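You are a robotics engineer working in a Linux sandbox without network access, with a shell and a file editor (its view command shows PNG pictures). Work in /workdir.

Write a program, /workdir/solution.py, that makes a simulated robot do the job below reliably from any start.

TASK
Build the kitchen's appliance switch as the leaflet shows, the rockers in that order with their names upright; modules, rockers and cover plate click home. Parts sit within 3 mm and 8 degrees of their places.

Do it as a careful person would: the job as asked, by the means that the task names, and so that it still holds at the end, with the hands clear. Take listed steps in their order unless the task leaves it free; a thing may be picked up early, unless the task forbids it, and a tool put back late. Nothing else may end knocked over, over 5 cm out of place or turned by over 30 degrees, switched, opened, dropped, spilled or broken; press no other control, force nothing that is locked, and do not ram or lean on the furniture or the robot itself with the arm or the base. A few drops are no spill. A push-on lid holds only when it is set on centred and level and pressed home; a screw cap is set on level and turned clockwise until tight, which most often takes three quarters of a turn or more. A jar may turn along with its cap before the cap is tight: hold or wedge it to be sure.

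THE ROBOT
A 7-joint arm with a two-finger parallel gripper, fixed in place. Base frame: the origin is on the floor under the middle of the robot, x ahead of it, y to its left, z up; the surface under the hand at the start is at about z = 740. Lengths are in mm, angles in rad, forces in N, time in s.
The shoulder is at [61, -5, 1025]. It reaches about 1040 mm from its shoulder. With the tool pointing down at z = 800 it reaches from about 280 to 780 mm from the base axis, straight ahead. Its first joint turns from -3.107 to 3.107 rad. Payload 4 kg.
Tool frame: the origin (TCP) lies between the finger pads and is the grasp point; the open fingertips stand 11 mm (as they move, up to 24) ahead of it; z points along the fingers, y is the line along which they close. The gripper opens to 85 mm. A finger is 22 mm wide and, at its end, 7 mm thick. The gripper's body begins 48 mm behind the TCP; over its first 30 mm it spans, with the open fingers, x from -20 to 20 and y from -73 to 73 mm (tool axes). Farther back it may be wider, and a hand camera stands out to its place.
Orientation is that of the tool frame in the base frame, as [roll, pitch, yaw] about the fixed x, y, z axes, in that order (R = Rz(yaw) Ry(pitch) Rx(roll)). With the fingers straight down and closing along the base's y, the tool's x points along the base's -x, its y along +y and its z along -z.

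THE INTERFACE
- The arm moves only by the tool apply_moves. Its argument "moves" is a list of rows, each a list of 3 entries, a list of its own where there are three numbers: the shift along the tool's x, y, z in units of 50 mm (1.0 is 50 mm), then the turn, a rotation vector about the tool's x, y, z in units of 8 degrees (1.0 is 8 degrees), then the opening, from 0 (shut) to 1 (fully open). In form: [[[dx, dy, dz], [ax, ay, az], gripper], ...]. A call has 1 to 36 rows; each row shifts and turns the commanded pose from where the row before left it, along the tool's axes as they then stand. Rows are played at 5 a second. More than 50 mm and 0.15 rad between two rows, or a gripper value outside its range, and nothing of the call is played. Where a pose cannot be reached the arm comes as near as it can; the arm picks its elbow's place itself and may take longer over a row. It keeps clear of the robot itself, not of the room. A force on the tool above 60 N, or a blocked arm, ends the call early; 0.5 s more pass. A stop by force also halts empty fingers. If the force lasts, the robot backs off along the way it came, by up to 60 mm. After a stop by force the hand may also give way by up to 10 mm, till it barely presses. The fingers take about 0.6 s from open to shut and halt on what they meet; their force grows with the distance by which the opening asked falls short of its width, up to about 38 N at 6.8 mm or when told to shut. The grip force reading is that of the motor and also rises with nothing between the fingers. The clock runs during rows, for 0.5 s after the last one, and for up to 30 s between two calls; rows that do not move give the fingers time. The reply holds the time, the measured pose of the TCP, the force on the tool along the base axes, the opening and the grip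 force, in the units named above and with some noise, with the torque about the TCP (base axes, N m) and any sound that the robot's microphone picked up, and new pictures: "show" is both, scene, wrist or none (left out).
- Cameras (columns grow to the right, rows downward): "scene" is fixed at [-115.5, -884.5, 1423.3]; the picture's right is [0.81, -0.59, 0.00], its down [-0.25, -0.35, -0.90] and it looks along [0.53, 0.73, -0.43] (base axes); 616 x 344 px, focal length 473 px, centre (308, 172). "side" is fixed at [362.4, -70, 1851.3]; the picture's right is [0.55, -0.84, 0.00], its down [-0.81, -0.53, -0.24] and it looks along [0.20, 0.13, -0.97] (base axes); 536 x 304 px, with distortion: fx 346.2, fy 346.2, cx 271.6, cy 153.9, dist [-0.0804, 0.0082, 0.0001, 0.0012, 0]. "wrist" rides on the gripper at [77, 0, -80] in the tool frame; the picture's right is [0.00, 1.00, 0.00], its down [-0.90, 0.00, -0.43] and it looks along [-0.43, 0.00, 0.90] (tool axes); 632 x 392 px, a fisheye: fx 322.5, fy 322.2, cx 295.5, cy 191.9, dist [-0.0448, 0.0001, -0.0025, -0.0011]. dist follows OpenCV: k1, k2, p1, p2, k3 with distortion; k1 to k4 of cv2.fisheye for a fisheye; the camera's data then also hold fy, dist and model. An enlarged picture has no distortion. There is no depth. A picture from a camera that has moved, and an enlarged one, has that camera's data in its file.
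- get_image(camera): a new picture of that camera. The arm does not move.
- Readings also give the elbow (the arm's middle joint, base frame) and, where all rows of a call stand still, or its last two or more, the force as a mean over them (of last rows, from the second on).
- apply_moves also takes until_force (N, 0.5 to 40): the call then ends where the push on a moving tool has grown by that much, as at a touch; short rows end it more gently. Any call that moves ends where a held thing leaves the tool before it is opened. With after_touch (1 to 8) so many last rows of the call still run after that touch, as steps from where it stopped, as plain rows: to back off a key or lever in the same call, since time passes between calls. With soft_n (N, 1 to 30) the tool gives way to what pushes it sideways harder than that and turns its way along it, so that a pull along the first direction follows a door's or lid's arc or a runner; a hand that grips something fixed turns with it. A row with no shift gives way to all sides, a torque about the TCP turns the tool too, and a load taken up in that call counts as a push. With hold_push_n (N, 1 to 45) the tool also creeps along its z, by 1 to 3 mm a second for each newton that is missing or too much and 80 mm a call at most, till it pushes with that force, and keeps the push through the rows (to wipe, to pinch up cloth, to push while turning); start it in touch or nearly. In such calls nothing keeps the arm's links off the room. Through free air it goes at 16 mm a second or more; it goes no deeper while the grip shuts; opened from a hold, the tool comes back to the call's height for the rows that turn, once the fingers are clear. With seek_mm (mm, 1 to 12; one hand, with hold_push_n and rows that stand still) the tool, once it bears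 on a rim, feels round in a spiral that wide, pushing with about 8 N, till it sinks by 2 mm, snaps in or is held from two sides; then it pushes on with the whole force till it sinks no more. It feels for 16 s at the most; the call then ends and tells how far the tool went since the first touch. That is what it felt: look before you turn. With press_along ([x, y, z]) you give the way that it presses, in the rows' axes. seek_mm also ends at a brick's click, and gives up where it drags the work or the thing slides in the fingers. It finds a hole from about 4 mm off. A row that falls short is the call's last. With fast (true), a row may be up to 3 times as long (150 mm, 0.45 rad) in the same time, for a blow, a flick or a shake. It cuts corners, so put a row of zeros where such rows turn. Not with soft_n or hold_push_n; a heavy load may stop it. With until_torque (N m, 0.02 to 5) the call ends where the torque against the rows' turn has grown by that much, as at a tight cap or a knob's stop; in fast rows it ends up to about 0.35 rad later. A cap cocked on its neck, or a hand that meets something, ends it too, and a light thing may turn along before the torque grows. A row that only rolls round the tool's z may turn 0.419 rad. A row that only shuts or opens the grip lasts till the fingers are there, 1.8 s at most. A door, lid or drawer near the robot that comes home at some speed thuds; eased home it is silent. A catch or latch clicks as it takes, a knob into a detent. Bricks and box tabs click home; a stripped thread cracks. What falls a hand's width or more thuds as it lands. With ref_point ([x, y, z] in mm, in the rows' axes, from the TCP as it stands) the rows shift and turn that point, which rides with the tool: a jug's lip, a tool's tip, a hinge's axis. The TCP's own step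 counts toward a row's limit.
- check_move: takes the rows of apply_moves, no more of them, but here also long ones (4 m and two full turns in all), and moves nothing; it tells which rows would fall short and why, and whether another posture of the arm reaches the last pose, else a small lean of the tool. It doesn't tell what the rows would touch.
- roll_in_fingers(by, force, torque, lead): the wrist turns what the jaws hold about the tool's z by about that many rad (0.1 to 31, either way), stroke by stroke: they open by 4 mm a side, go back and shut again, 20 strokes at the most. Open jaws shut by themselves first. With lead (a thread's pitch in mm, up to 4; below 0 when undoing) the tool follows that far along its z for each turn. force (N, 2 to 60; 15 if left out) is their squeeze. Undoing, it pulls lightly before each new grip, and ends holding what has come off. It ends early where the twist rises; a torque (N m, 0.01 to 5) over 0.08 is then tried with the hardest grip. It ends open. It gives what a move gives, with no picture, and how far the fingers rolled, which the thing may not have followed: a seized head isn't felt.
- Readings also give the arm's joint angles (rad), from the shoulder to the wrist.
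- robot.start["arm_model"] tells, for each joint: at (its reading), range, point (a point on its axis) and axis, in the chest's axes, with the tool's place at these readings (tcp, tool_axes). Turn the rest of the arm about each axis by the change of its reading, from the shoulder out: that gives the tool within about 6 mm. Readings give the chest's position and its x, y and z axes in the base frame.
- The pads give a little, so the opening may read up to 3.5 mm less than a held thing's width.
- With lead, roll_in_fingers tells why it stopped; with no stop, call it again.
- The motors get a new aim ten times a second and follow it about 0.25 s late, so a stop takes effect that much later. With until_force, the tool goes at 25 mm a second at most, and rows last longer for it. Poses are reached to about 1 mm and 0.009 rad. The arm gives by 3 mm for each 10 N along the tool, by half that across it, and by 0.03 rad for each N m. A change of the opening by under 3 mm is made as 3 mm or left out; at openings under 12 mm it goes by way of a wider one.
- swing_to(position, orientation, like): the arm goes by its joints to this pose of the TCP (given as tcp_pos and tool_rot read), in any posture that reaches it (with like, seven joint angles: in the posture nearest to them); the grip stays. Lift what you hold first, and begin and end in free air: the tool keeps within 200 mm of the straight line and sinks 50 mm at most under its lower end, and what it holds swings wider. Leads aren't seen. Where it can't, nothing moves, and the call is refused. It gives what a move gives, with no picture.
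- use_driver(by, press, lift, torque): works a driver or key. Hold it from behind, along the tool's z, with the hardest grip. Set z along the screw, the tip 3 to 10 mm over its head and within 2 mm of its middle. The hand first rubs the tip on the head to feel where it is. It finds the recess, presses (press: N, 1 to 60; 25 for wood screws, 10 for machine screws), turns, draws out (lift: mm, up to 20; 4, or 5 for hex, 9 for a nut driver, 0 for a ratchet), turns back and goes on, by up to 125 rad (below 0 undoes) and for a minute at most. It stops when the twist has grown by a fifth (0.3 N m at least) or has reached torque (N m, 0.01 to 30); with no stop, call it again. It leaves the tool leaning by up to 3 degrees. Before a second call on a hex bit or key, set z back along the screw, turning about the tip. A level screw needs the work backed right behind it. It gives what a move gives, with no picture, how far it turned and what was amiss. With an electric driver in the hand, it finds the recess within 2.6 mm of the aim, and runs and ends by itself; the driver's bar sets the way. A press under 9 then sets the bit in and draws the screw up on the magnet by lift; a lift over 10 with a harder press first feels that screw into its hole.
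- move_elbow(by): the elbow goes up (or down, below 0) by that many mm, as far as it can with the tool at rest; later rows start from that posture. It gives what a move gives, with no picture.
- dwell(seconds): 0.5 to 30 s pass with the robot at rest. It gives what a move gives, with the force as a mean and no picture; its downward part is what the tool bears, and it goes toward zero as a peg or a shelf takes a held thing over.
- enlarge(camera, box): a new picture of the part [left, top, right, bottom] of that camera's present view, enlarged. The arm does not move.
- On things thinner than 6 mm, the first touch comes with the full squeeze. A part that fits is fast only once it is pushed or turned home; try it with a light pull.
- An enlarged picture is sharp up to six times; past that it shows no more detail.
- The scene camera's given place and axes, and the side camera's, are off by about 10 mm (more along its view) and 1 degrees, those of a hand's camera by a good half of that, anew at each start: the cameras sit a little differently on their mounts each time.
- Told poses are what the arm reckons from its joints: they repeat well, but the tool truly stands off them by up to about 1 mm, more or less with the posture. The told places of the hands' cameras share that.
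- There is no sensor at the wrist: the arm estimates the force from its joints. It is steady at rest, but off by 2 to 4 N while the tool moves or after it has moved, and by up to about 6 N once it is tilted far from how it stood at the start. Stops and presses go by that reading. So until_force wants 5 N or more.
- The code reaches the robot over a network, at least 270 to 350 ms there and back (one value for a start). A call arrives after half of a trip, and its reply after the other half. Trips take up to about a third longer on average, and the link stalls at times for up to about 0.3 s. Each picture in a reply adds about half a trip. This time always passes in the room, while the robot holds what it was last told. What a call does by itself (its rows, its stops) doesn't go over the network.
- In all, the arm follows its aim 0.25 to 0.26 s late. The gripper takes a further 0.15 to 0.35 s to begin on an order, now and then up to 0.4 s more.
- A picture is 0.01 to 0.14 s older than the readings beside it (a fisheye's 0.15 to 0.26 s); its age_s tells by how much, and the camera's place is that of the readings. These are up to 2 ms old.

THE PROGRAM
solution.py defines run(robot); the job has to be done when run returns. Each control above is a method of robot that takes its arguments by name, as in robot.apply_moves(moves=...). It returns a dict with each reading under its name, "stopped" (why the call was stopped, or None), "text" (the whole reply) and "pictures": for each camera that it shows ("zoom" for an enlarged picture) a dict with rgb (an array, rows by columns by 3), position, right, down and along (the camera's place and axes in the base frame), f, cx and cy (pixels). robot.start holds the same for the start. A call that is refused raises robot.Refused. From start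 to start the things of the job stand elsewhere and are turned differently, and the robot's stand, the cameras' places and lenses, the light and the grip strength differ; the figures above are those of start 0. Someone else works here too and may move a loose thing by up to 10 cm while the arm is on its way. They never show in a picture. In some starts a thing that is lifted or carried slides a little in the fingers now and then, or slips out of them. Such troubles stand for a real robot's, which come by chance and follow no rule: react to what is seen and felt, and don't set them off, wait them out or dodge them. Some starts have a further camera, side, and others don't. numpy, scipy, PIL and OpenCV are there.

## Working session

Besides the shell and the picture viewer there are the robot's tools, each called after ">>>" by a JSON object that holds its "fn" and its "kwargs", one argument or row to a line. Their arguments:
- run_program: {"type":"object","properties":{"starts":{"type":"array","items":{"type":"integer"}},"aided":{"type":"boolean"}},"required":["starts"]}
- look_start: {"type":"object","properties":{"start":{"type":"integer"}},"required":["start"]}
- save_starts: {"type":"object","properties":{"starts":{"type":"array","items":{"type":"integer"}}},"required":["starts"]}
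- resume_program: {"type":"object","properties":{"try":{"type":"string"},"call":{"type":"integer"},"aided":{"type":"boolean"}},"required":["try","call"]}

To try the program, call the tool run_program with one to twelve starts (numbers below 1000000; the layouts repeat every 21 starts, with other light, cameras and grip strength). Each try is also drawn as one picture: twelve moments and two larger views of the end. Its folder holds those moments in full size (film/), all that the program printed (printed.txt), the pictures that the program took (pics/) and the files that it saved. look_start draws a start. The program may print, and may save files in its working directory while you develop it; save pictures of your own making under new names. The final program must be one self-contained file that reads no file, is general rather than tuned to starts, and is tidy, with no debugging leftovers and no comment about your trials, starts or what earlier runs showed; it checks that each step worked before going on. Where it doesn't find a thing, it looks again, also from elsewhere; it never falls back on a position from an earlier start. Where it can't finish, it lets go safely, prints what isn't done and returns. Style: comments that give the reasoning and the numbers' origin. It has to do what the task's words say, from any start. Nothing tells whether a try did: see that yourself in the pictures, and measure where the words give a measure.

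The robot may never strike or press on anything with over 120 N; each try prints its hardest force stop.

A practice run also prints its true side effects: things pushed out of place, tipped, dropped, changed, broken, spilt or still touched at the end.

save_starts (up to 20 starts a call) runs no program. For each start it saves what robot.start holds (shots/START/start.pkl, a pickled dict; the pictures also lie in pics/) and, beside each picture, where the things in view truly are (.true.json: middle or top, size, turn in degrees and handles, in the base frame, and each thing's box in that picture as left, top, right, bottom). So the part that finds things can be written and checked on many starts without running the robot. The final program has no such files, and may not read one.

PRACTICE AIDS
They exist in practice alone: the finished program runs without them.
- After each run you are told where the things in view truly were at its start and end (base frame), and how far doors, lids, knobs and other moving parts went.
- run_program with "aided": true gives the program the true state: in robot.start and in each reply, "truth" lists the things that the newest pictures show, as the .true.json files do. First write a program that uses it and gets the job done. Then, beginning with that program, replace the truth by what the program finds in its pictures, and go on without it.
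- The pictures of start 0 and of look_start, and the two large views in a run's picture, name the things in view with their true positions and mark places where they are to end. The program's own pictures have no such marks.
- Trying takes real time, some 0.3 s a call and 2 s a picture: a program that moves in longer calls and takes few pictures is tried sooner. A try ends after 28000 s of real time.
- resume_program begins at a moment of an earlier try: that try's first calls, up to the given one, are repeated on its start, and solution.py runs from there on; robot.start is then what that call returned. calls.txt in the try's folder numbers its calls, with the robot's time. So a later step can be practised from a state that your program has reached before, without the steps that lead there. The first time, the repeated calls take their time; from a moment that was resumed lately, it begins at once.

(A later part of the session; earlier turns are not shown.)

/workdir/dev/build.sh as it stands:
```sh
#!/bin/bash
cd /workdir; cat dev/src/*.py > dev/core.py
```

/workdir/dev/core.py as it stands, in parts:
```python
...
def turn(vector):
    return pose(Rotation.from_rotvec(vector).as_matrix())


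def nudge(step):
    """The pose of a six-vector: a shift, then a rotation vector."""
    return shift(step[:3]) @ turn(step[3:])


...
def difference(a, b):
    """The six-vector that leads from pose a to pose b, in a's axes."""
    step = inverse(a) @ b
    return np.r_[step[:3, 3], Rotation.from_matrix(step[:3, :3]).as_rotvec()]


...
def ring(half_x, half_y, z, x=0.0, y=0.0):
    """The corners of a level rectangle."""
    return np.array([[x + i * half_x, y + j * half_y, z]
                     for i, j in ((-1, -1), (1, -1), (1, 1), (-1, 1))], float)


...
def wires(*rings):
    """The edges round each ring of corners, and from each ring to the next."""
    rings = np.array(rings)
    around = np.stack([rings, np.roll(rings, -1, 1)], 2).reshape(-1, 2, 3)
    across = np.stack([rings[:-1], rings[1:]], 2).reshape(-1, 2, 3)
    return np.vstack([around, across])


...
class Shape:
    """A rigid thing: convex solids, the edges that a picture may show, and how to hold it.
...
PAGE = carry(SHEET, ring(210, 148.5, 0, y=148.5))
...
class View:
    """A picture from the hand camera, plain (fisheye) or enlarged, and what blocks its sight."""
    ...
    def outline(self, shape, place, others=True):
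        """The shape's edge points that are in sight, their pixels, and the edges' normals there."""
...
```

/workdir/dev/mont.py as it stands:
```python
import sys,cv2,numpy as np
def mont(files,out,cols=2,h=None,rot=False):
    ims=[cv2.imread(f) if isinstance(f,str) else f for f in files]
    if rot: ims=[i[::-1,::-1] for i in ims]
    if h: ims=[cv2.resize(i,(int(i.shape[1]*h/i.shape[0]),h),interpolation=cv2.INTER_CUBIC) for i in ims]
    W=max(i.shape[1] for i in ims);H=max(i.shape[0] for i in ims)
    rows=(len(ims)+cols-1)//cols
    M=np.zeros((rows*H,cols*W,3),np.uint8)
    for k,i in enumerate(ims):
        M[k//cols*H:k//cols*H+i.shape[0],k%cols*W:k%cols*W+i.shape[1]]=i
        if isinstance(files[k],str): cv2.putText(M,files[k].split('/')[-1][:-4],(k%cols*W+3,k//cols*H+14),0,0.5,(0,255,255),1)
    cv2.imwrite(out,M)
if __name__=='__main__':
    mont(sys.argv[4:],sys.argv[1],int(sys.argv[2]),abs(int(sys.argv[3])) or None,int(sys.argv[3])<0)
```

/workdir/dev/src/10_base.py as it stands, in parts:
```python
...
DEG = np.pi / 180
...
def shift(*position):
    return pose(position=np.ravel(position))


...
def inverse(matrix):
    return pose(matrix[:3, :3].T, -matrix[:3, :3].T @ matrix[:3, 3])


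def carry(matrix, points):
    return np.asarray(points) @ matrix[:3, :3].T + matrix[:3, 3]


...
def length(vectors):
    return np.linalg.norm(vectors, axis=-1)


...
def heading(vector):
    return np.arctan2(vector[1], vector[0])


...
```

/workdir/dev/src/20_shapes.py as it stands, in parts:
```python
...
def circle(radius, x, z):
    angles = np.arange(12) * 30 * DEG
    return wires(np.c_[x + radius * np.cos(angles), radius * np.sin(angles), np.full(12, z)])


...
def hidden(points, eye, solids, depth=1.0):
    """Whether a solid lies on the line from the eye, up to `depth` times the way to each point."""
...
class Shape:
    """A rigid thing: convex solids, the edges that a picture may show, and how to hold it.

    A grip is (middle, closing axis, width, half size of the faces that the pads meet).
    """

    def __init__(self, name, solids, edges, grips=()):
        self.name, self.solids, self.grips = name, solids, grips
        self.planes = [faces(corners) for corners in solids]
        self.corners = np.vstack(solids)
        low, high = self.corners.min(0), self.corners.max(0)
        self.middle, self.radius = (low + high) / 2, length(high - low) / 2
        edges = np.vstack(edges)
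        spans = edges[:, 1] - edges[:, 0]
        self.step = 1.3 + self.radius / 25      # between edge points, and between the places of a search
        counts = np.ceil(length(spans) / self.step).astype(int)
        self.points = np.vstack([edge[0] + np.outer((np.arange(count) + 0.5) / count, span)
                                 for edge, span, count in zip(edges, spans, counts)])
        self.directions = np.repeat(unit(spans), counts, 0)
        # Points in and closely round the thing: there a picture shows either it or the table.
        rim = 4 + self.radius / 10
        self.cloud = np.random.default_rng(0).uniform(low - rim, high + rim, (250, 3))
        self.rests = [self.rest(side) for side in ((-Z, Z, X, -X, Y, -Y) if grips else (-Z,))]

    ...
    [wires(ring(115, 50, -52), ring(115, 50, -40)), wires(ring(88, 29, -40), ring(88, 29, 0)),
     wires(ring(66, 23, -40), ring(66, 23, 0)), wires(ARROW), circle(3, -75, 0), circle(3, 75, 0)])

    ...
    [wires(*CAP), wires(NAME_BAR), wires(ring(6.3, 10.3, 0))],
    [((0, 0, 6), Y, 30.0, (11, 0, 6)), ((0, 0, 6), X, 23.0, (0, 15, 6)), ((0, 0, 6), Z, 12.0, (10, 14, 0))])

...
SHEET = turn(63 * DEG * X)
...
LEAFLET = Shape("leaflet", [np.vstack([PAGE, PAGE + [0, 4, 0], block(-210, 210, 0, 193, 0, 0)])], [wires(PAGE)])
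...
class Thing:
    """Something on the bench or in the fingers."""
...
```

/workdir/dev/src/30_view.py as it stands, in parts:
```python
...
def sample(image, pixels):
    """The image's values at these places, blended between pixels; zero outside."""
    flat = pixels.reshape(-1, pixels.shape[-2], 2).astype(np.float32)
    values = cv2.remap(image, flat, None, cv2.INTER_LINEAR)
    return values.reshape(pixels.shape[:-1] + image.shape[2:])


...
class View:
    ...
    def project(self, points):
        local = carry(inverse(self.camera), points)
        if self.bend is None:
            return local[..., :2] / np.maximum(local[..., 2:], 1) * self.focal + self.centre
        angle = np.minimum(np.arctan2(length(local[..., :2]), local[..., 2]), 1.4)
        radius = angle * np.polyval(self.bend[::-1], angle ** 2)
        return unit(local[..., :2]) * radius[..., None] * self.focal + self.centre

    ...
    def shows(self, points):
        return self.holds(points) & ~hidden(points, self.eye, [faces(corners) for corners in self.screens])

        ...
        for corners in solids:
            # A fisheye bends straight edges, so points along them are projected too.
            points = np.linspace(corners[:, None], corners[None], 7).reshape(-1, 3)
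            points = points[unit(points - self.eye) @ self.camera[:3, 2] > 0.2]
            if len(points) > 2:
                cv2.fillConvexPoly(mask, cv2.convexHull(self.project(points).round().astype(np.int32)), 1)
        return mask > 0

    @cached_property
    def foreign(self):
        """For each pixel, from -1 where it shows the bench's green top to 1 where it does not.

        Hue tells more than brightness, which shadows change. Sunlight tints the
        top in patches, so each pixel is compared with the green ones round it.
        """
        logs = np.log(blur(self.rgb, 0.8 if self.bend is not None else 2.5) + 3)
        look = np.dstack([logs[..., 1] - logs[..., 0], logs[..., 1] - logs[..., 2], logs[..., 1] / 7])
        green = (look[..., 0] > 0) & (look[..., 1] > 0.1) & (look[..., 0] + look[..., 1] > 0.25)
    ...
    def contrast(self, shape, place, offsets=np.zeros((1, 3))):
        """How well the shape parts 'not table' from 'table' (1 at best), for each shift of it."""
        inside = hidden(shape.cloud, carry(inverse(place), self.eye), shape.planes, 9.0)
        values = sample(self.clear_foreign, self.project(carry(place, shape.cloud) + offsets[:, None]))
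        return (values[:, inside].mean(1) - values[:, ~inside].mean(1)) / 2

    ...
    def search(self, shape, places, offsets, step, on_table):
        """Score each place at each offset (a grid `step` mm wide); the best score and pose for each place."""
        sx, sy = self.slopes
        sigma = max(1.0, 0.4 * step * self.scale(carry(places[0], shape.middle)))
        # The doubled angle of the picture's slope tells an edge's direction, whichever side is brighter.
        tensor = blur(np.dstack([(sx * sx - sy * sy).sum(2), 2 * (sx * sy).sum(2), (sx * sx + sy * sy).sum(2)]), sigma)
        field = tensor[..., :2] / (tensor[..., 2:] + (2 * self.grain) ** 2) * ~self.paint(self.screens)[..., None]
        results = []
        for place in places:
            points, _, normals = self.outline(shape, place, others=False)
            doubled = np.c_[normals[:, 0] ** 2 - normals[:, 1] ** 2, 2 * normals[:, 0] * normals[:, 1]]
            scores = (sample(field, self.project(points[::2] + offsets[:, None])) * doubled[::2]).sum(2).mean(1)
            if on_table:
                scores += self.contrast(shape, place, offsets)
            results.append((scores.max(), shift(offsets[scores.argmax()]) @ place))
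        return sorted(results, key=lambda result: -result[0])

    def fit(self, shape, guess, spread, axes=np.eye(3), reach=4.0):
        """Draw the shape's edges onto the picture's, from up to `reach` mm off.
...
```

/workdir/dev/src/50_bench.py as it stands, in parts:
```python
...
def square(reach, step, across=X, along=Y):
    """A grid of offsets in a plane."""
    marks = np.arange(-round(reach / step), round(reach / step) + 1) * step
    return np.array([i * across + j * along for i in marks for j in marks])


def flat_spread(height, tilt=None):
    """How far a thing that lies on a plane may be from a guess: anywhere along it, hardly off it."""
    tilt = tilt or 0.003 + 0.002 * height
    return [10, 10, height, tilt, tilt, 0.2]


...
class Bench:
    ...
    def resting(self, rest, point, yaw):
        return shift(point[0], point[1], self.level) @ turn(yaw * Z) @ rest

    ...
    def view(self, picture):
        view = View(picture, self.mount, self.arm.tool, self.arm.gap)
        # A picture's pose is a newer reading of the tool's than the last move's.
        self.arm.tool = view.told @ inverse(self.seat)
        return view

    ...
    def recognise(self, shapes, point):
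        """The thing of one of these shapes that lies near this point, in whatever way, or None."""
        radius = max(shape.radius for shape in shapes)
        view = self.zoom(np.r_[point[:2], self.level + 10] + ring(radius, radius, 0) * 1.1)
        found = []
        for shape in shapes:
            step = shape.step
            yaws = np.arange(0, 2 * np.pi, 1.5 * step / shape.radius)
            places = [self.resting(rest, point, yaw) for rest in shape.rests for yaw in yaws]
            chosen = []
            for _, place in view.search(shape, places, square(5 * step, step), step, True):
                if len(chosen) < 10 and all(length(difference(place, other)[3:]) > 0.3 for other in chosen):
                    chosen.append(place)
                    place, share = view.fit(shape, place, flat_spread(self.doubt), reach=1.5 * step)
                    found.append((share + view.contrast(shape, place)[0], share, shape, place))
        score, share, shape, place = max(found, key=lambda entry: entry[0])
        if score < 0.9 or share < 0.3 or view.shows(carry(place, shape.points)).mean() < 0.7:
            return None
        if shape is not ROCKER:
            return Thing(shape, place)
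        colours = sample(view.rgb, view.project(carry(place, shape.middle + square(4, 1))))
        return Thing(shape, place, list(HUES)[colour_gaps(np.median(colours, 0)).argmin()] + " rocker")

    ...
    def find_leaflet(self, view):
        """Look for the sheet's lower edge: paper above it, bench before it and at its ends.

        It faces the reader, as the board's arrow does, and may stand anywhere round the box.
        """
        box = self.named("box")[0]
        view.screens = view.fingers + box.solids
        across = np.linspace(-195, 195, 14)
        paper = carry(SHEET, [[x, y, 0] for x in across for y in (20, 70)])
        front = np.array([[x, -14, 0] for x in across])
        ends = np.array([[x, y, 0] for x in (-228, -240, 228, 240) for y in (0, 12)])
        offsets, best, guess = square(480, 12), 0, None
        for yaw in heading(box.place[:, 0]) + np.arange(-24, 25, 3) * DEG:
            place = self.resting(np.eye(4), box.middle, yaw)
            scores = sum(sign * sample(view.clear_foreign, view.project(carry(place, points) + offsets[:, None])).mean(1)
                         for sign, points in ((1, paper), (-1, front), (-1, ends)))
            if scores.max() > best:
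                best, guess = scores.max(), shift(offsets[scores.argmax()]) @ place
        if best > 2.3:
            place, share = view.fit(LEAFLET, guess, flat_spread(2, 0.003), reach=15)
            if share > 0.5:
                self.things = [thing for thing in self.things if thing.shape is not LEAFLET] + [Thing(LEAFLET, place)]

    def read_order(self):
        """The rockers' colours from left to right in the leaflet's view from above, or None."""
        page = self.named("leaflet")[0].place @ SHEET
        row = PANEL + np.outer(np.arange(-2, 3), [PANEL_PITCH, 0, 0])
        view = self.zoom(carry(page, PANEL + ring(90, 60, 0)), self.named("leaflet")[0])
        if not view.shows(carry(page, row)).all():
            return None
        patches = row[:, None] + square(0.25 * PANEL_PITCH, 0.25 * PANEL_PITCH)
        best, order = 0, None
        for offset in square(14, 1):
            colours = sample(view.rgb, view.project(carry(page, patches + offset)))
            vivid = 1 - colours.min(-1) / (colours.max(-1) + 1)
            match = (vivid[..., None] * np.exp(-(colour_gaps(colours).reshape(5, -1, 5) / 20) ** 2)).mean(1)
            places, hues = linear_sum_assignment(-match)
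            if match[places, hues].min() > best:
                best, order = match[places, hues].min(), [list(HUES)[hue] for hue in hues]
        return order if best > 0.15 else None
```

```bash
cd /workdir; python - <<'E'
s=open('dev/src/50_bench.py').read()
a=s.index("        ends = np.array([[x, y, 0]");b=s.index("    def read_order")
s=s[:a]+'''        ends = [np.array([[x * side, y, 0] for x in (226, 240) for y in (30, 60)]) for side in (-1, 1)]
        offsets, best, guess = square(480, 12), 0, None
        for yaw in heading(box.place[:, 0]) + np.arange(-24, 25, 3) * DEG:
            place = self.resting(np.eye(4), box.middle, yaw)

            def foreign(points):
                return sample(view.clear_foreign, view.project(carry(place, points) + offsets[:, None])).mean(1)

            # From aside the sheet hides the bench at its far end; there, look past its edge.
            signs = [foreign(paper), -foreign(front)] + [-np.minimum(foreign(end), foreign(carry(SHEET, end)))
                                                         for end in ends]
            scores = np.min(signs, 0) + np.mean(signs, 0)
            if scores.max() > best:
                best, guess = scores.max(), shift(offsets[scores.argmax()]) @ place
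        if best > 1.2:
            place, share = view.fit(LEAFLET, guess, flat_spread(2, 0.003), reach=15)
            if share > 0.5:
                self.things = [thing for thing in self.things if thing.shape is not LEAFLET] + [Thing(LEAFLET, place)]

'''+s[b:]
s=s.replace("found.append((share + view.contrast(shape, place)[0], share, shape, place))","score = share + view.contrast(shape, place)[0] + view.marked(shape, place)\n                    found.append((score, share, shape, place))")
s=s.replace('''                    place, share = view.fit(shape, place, flat_spread(self.doubt), reach=1.5 * step)
''','''        XX''')
s=s.replace('''        XX                    score''','''                    place, share = view.fit(shape, place, flat_spread(self.doubt), reach=1.5 * step)
                    score''')
open('dev/src/50_bench.py','w').write(s)
s=open('dev/src/30_view.py').read()
s=s.replace('''    @cached_property
    def clear_foreign''','''    def marked(self, shape, place):
        """From 0.3 if the shape's mark stands out where it should, to -0.3 if it does so at the other end."""
        if shape.mark is None:
            return 0.0
        evidence = []
        for points in (shape.mark, shape.mark * [-1, -1, 1]):
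            mark, left, right = sample(self.root, self.project(carry(place, points)))
            seen = self.shows(carry(place, points)) & ~hidden(points, carry(inverse(place), self.eye), shape.planes)
            evidence.append(np.clip(min(length(mark - left), length(mark - right)) / 2, 0, 1) - 0.5 if seen.all() else 0)
        return 0.4 * evidence[0] - 0.2 * evidence[1]

    @cached_property
    def clear_foreign''')
s=s.replace('''            if on_table:
                scores += self.contrast(shape, place, offsets)
            results.append((scores.max(), shift(offsets[scores.argmax()]) @ place))
''','''            if on_table:
                scores += self.contrast(shape, place, offsets)
            results.append((scores.max(), shift(offsets[scores.argmax()]) @ place))
''')
open('dev/src/30_view.py','w').write(s)
s=open('dev/src/20_shapes.py').read()
s=s.replace('''    A grip is (middle, closing axis, width, half size of the faces that the pads meet).
''','''    A grip is (middle, closing axis, width, half size of the faces that the pads meet).
    A mark tells front from back: a point on it and a plain point to either side.
''')
s=s.replace('''edges, grips=()):
        self.name, self.solids, self.grips = name, solids, grips
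''','''edges, grips=(), mark=None):
        self.name, self.solids, self.grips, self.mark = name, solids, grips, mark
''')
s=s.replace('''circle(3, -75, 0), circle(3, 75, 0)])''','''circle(3, -75, 0), circle(3, 75, 0)],
    mark=np.array([[0, -39, -40], [-22, -39, -40], [22, -39, -40]], float))''')
s=s.replace('''12.0, (10, 14, 0))])''','''12.0, (10, 14, 0))],
    mark=np.array([[0, 9, 12], [-8.3, 9, 12], [8.3, 9, 12]]))''')
open('dev/src/20_shapes.py','w').write(s)
E
sed -n '/def recognise/,/def track/p' dev/src/50_bench.py; dev/build.sh; python dev/t_leaf.py
```

```text
    def recognise(self, shapes, point):
        """The thing of one of these shapes that lies near this point, in whatever way, or None."""
        radius = max(shape.radius for shape in shapes)
        view = self.zoom(np.r_[point[:2], self.level + 10] + ring(radius, radius, 0) * 1.1)
        found = []
        for shape in shapes:
            step = shape.step
            yaws = np.arange(0, 2 * np.pi, 1.5 * step / shape.radius)
            places = [self.resting(rest, point, yaw) for rest in shape.rests for yaw in yaws]
            chosen = []
            for _, place in view.search(shape, places, square(5 * step, step), step, True):
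                if len(chosen) < 10 and all(length(difference(place, other)[3:]) > 0.3 for other in chosen):
                    chosen.append(place)
                    place, share = view.fit(shape, place, flat_spread(self.doubt), reach=1.5 * step)
                    score = share + view.contrast(shape, place)[0] + view.marked(shape, place)
                    found.append((score, share, shape, place))
        score, share, shape, place = max(found, key=lambda entry: entry[0])
        if score < 0.9 or share < 0.3 or view.shows(carry(place, shape.points)).mean() < 0.7:
            return None
        if shape is not ROCKER:
            return Thing(shape, place)
        colours = sample(view.rgb, view.project(carry(place, shape.middle + square(4, 1))))
        return Thing(shape, place, list(HUES)[colour_gaps(np.median(colours, 0)).argmin()] + " rocker")

    def track(self, thing, spread=None, axes=np.eye(3), reach=8.0, angle=0.2):
0 [649.  83. 788.] -89 [([-7.49, 197.86, 0.01], 'robgy'), ([-7.7, 195.83, 0.01], 'robgy'), ([34.89, 192.86, 0.01], '')] 5.8
1 [594. 273. 793.] 90 [] 7.0
2 [ 546. -434.  793.] 45 [] 4.9
3 [654.  28. 791.] -90 [([-55.92, 179.98, 0.04], 'robgy'), ([-60.2, 178.91, 0.03], 'robgy')] 5.7
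4 [651.  83. 799.] -90 [([-30.46, 197.7, -0.04], 'robgy'), ([-23.3, 192.81, -0.04], '')] 5.5
5 [600.  30. 792.] -90 [([64.94, 194.85, 0.01], 'robgy'), ([81.19, 194.43, 0.0], ''), ([75.9, 195.19, 0.01], 'robgy')] 5.3
6 [645.  79. 787.] -90 [([11.29, 174.95, 0.02], 'robgy'), ([14.5, 175.7, 0.02], 'robgy'), ([14.54, 170.11, 0.02], 'robgy')] 5.5
7 [598.  85. 783.] -90 [([-35.87, 166.0, -0.01], 'robgy'), ([-33.93, 169.71, -0.01], 'robgy'), ([-44.83, 159.89, -0.01], 'robgy')] 6.4
8 [ 604. -129.  804.] 90 [] 9.9
9 no box
10 [650. -12. 793.] -90 [([-16.63, 191.21, 0.05], 'robgy'), ([-26.75, 201.4, 0.05], ''), ([-15.21, 183.45, 0.05], 'robgy')] 6.2
11 [643. 132. 794.] -89 [([59.62, 154.93, 0.01], 'robgy'), ([65.5, 159.43, -0.0], 'robgy')] 5.1
```

View /workdir/dev/a.png

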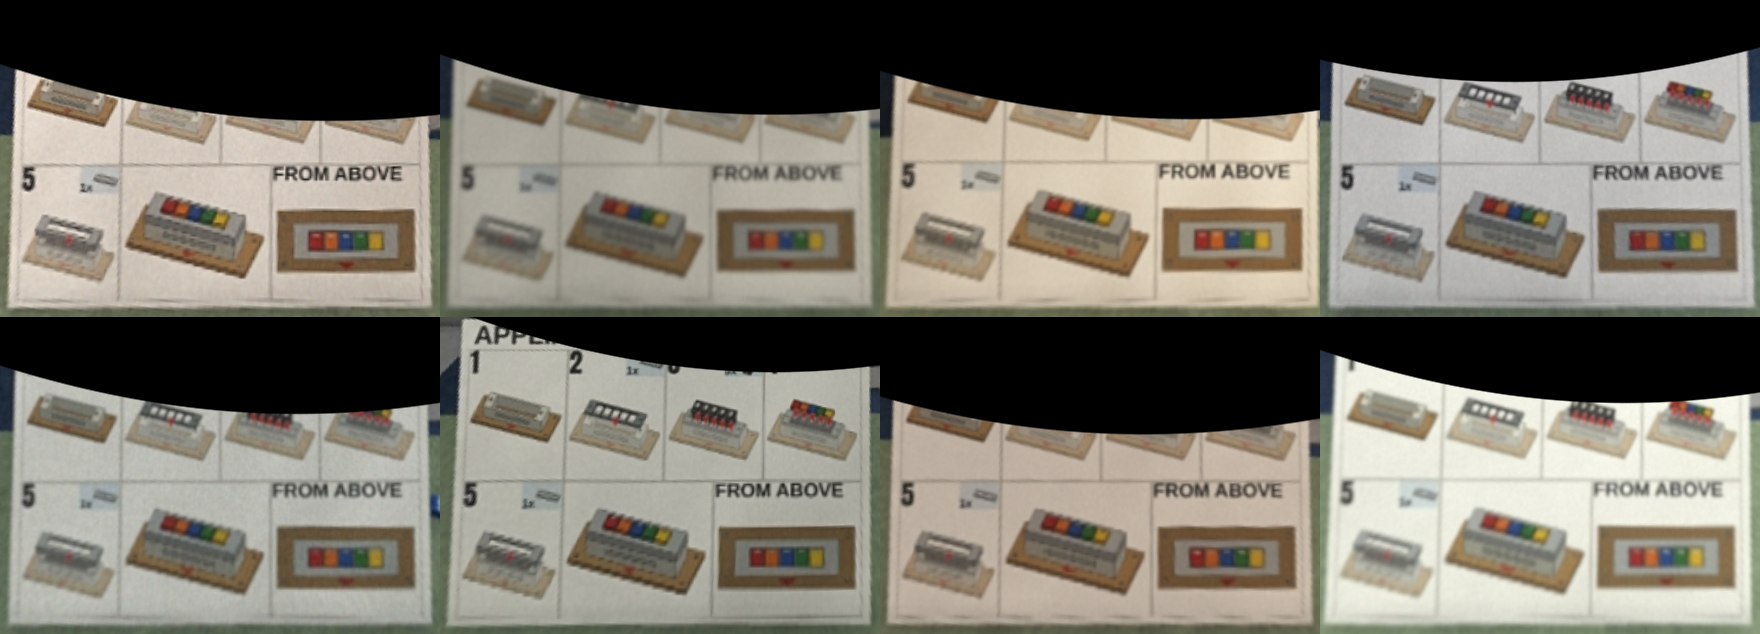

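```bash
cd /workdir; ls runs/003_start0/pics | head -20 | tr '\n' ' '; cat > dev/t_lean.py <<'E'
import pickle,sys,json,time;sys.path.insert(0,'dev')
from core import *
from mont import mont
X0=pickle.load(open('dev/dims.pkl','rb'))[0]
p=json.load(open('runs/003_start0/pics/004_wrist.json'));p['rgb']=cv2.imread('runs/003_start0/pics/004_wrist.png')[:,:,::-1]
v=View(p,nudge(X0),shift(0,0,5000),85)
im=cv2.resize(p['rgb'][:,:,::-1],None,fx=2.5,fy=2.5,interpolation=cv2.INTER_CUBIC)
box=shift(649.8,80.6,740)@turn(-89.95*DEG*Z);g=box@shift(-7.5,197,0)
for hw,H in ((210,297),):
    sh=Shape('l',[np.vstack([PAGE,PAGE+[0,4,0]])],[wires(PAGE),wires(ring(203,141,0,y=148.5)@SHEET[:3,:3].T)][:1])
    pl,share=v.fit(sh,g,[10,10,5,.2,.003,.2],box[:3,:3],reach=25)
    print(share,difference(box,pl).round(3),63+difference(box,pl)[3]/DEG, carry(pl,PAGE).round(1))
    for u in v.outline(sh,pl)[1]: cv2.circle(im,tuple(int(a) for a in (u+.5)*2.5),2,(0,0,255),-1)
cv2.imwrite('dev/a.png',im)
E
python dev/t_lean.py
```

```text
000_scene.json 000_scene.png 000_side.json 000_side.png 000_wrist.json 000_wrist.png 001_zoom.json 001_zoom.png 002_zoom.json 002_zoom.png 004_wrist.json 004_wrist.png 006_zoom.json 006_zoom.png 007_zoom.json 007_zoom.png 008_zoom.json 008_zoom.png 009_zoom.json 009_zoom.png 0.7528856806845109 [-8.76000e+00  1.94679e+02  8.62800e+00 -5.60000e-02 -1.00000e-03
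  1.50000e-02] 59.81125550165404 [[ 841.2  299.5  748.5]
 [ 847.8 -120.4  748.8]
 [ 997.1 -118.  1005.5]
 [ 990.5  302.  1005.2]]
```

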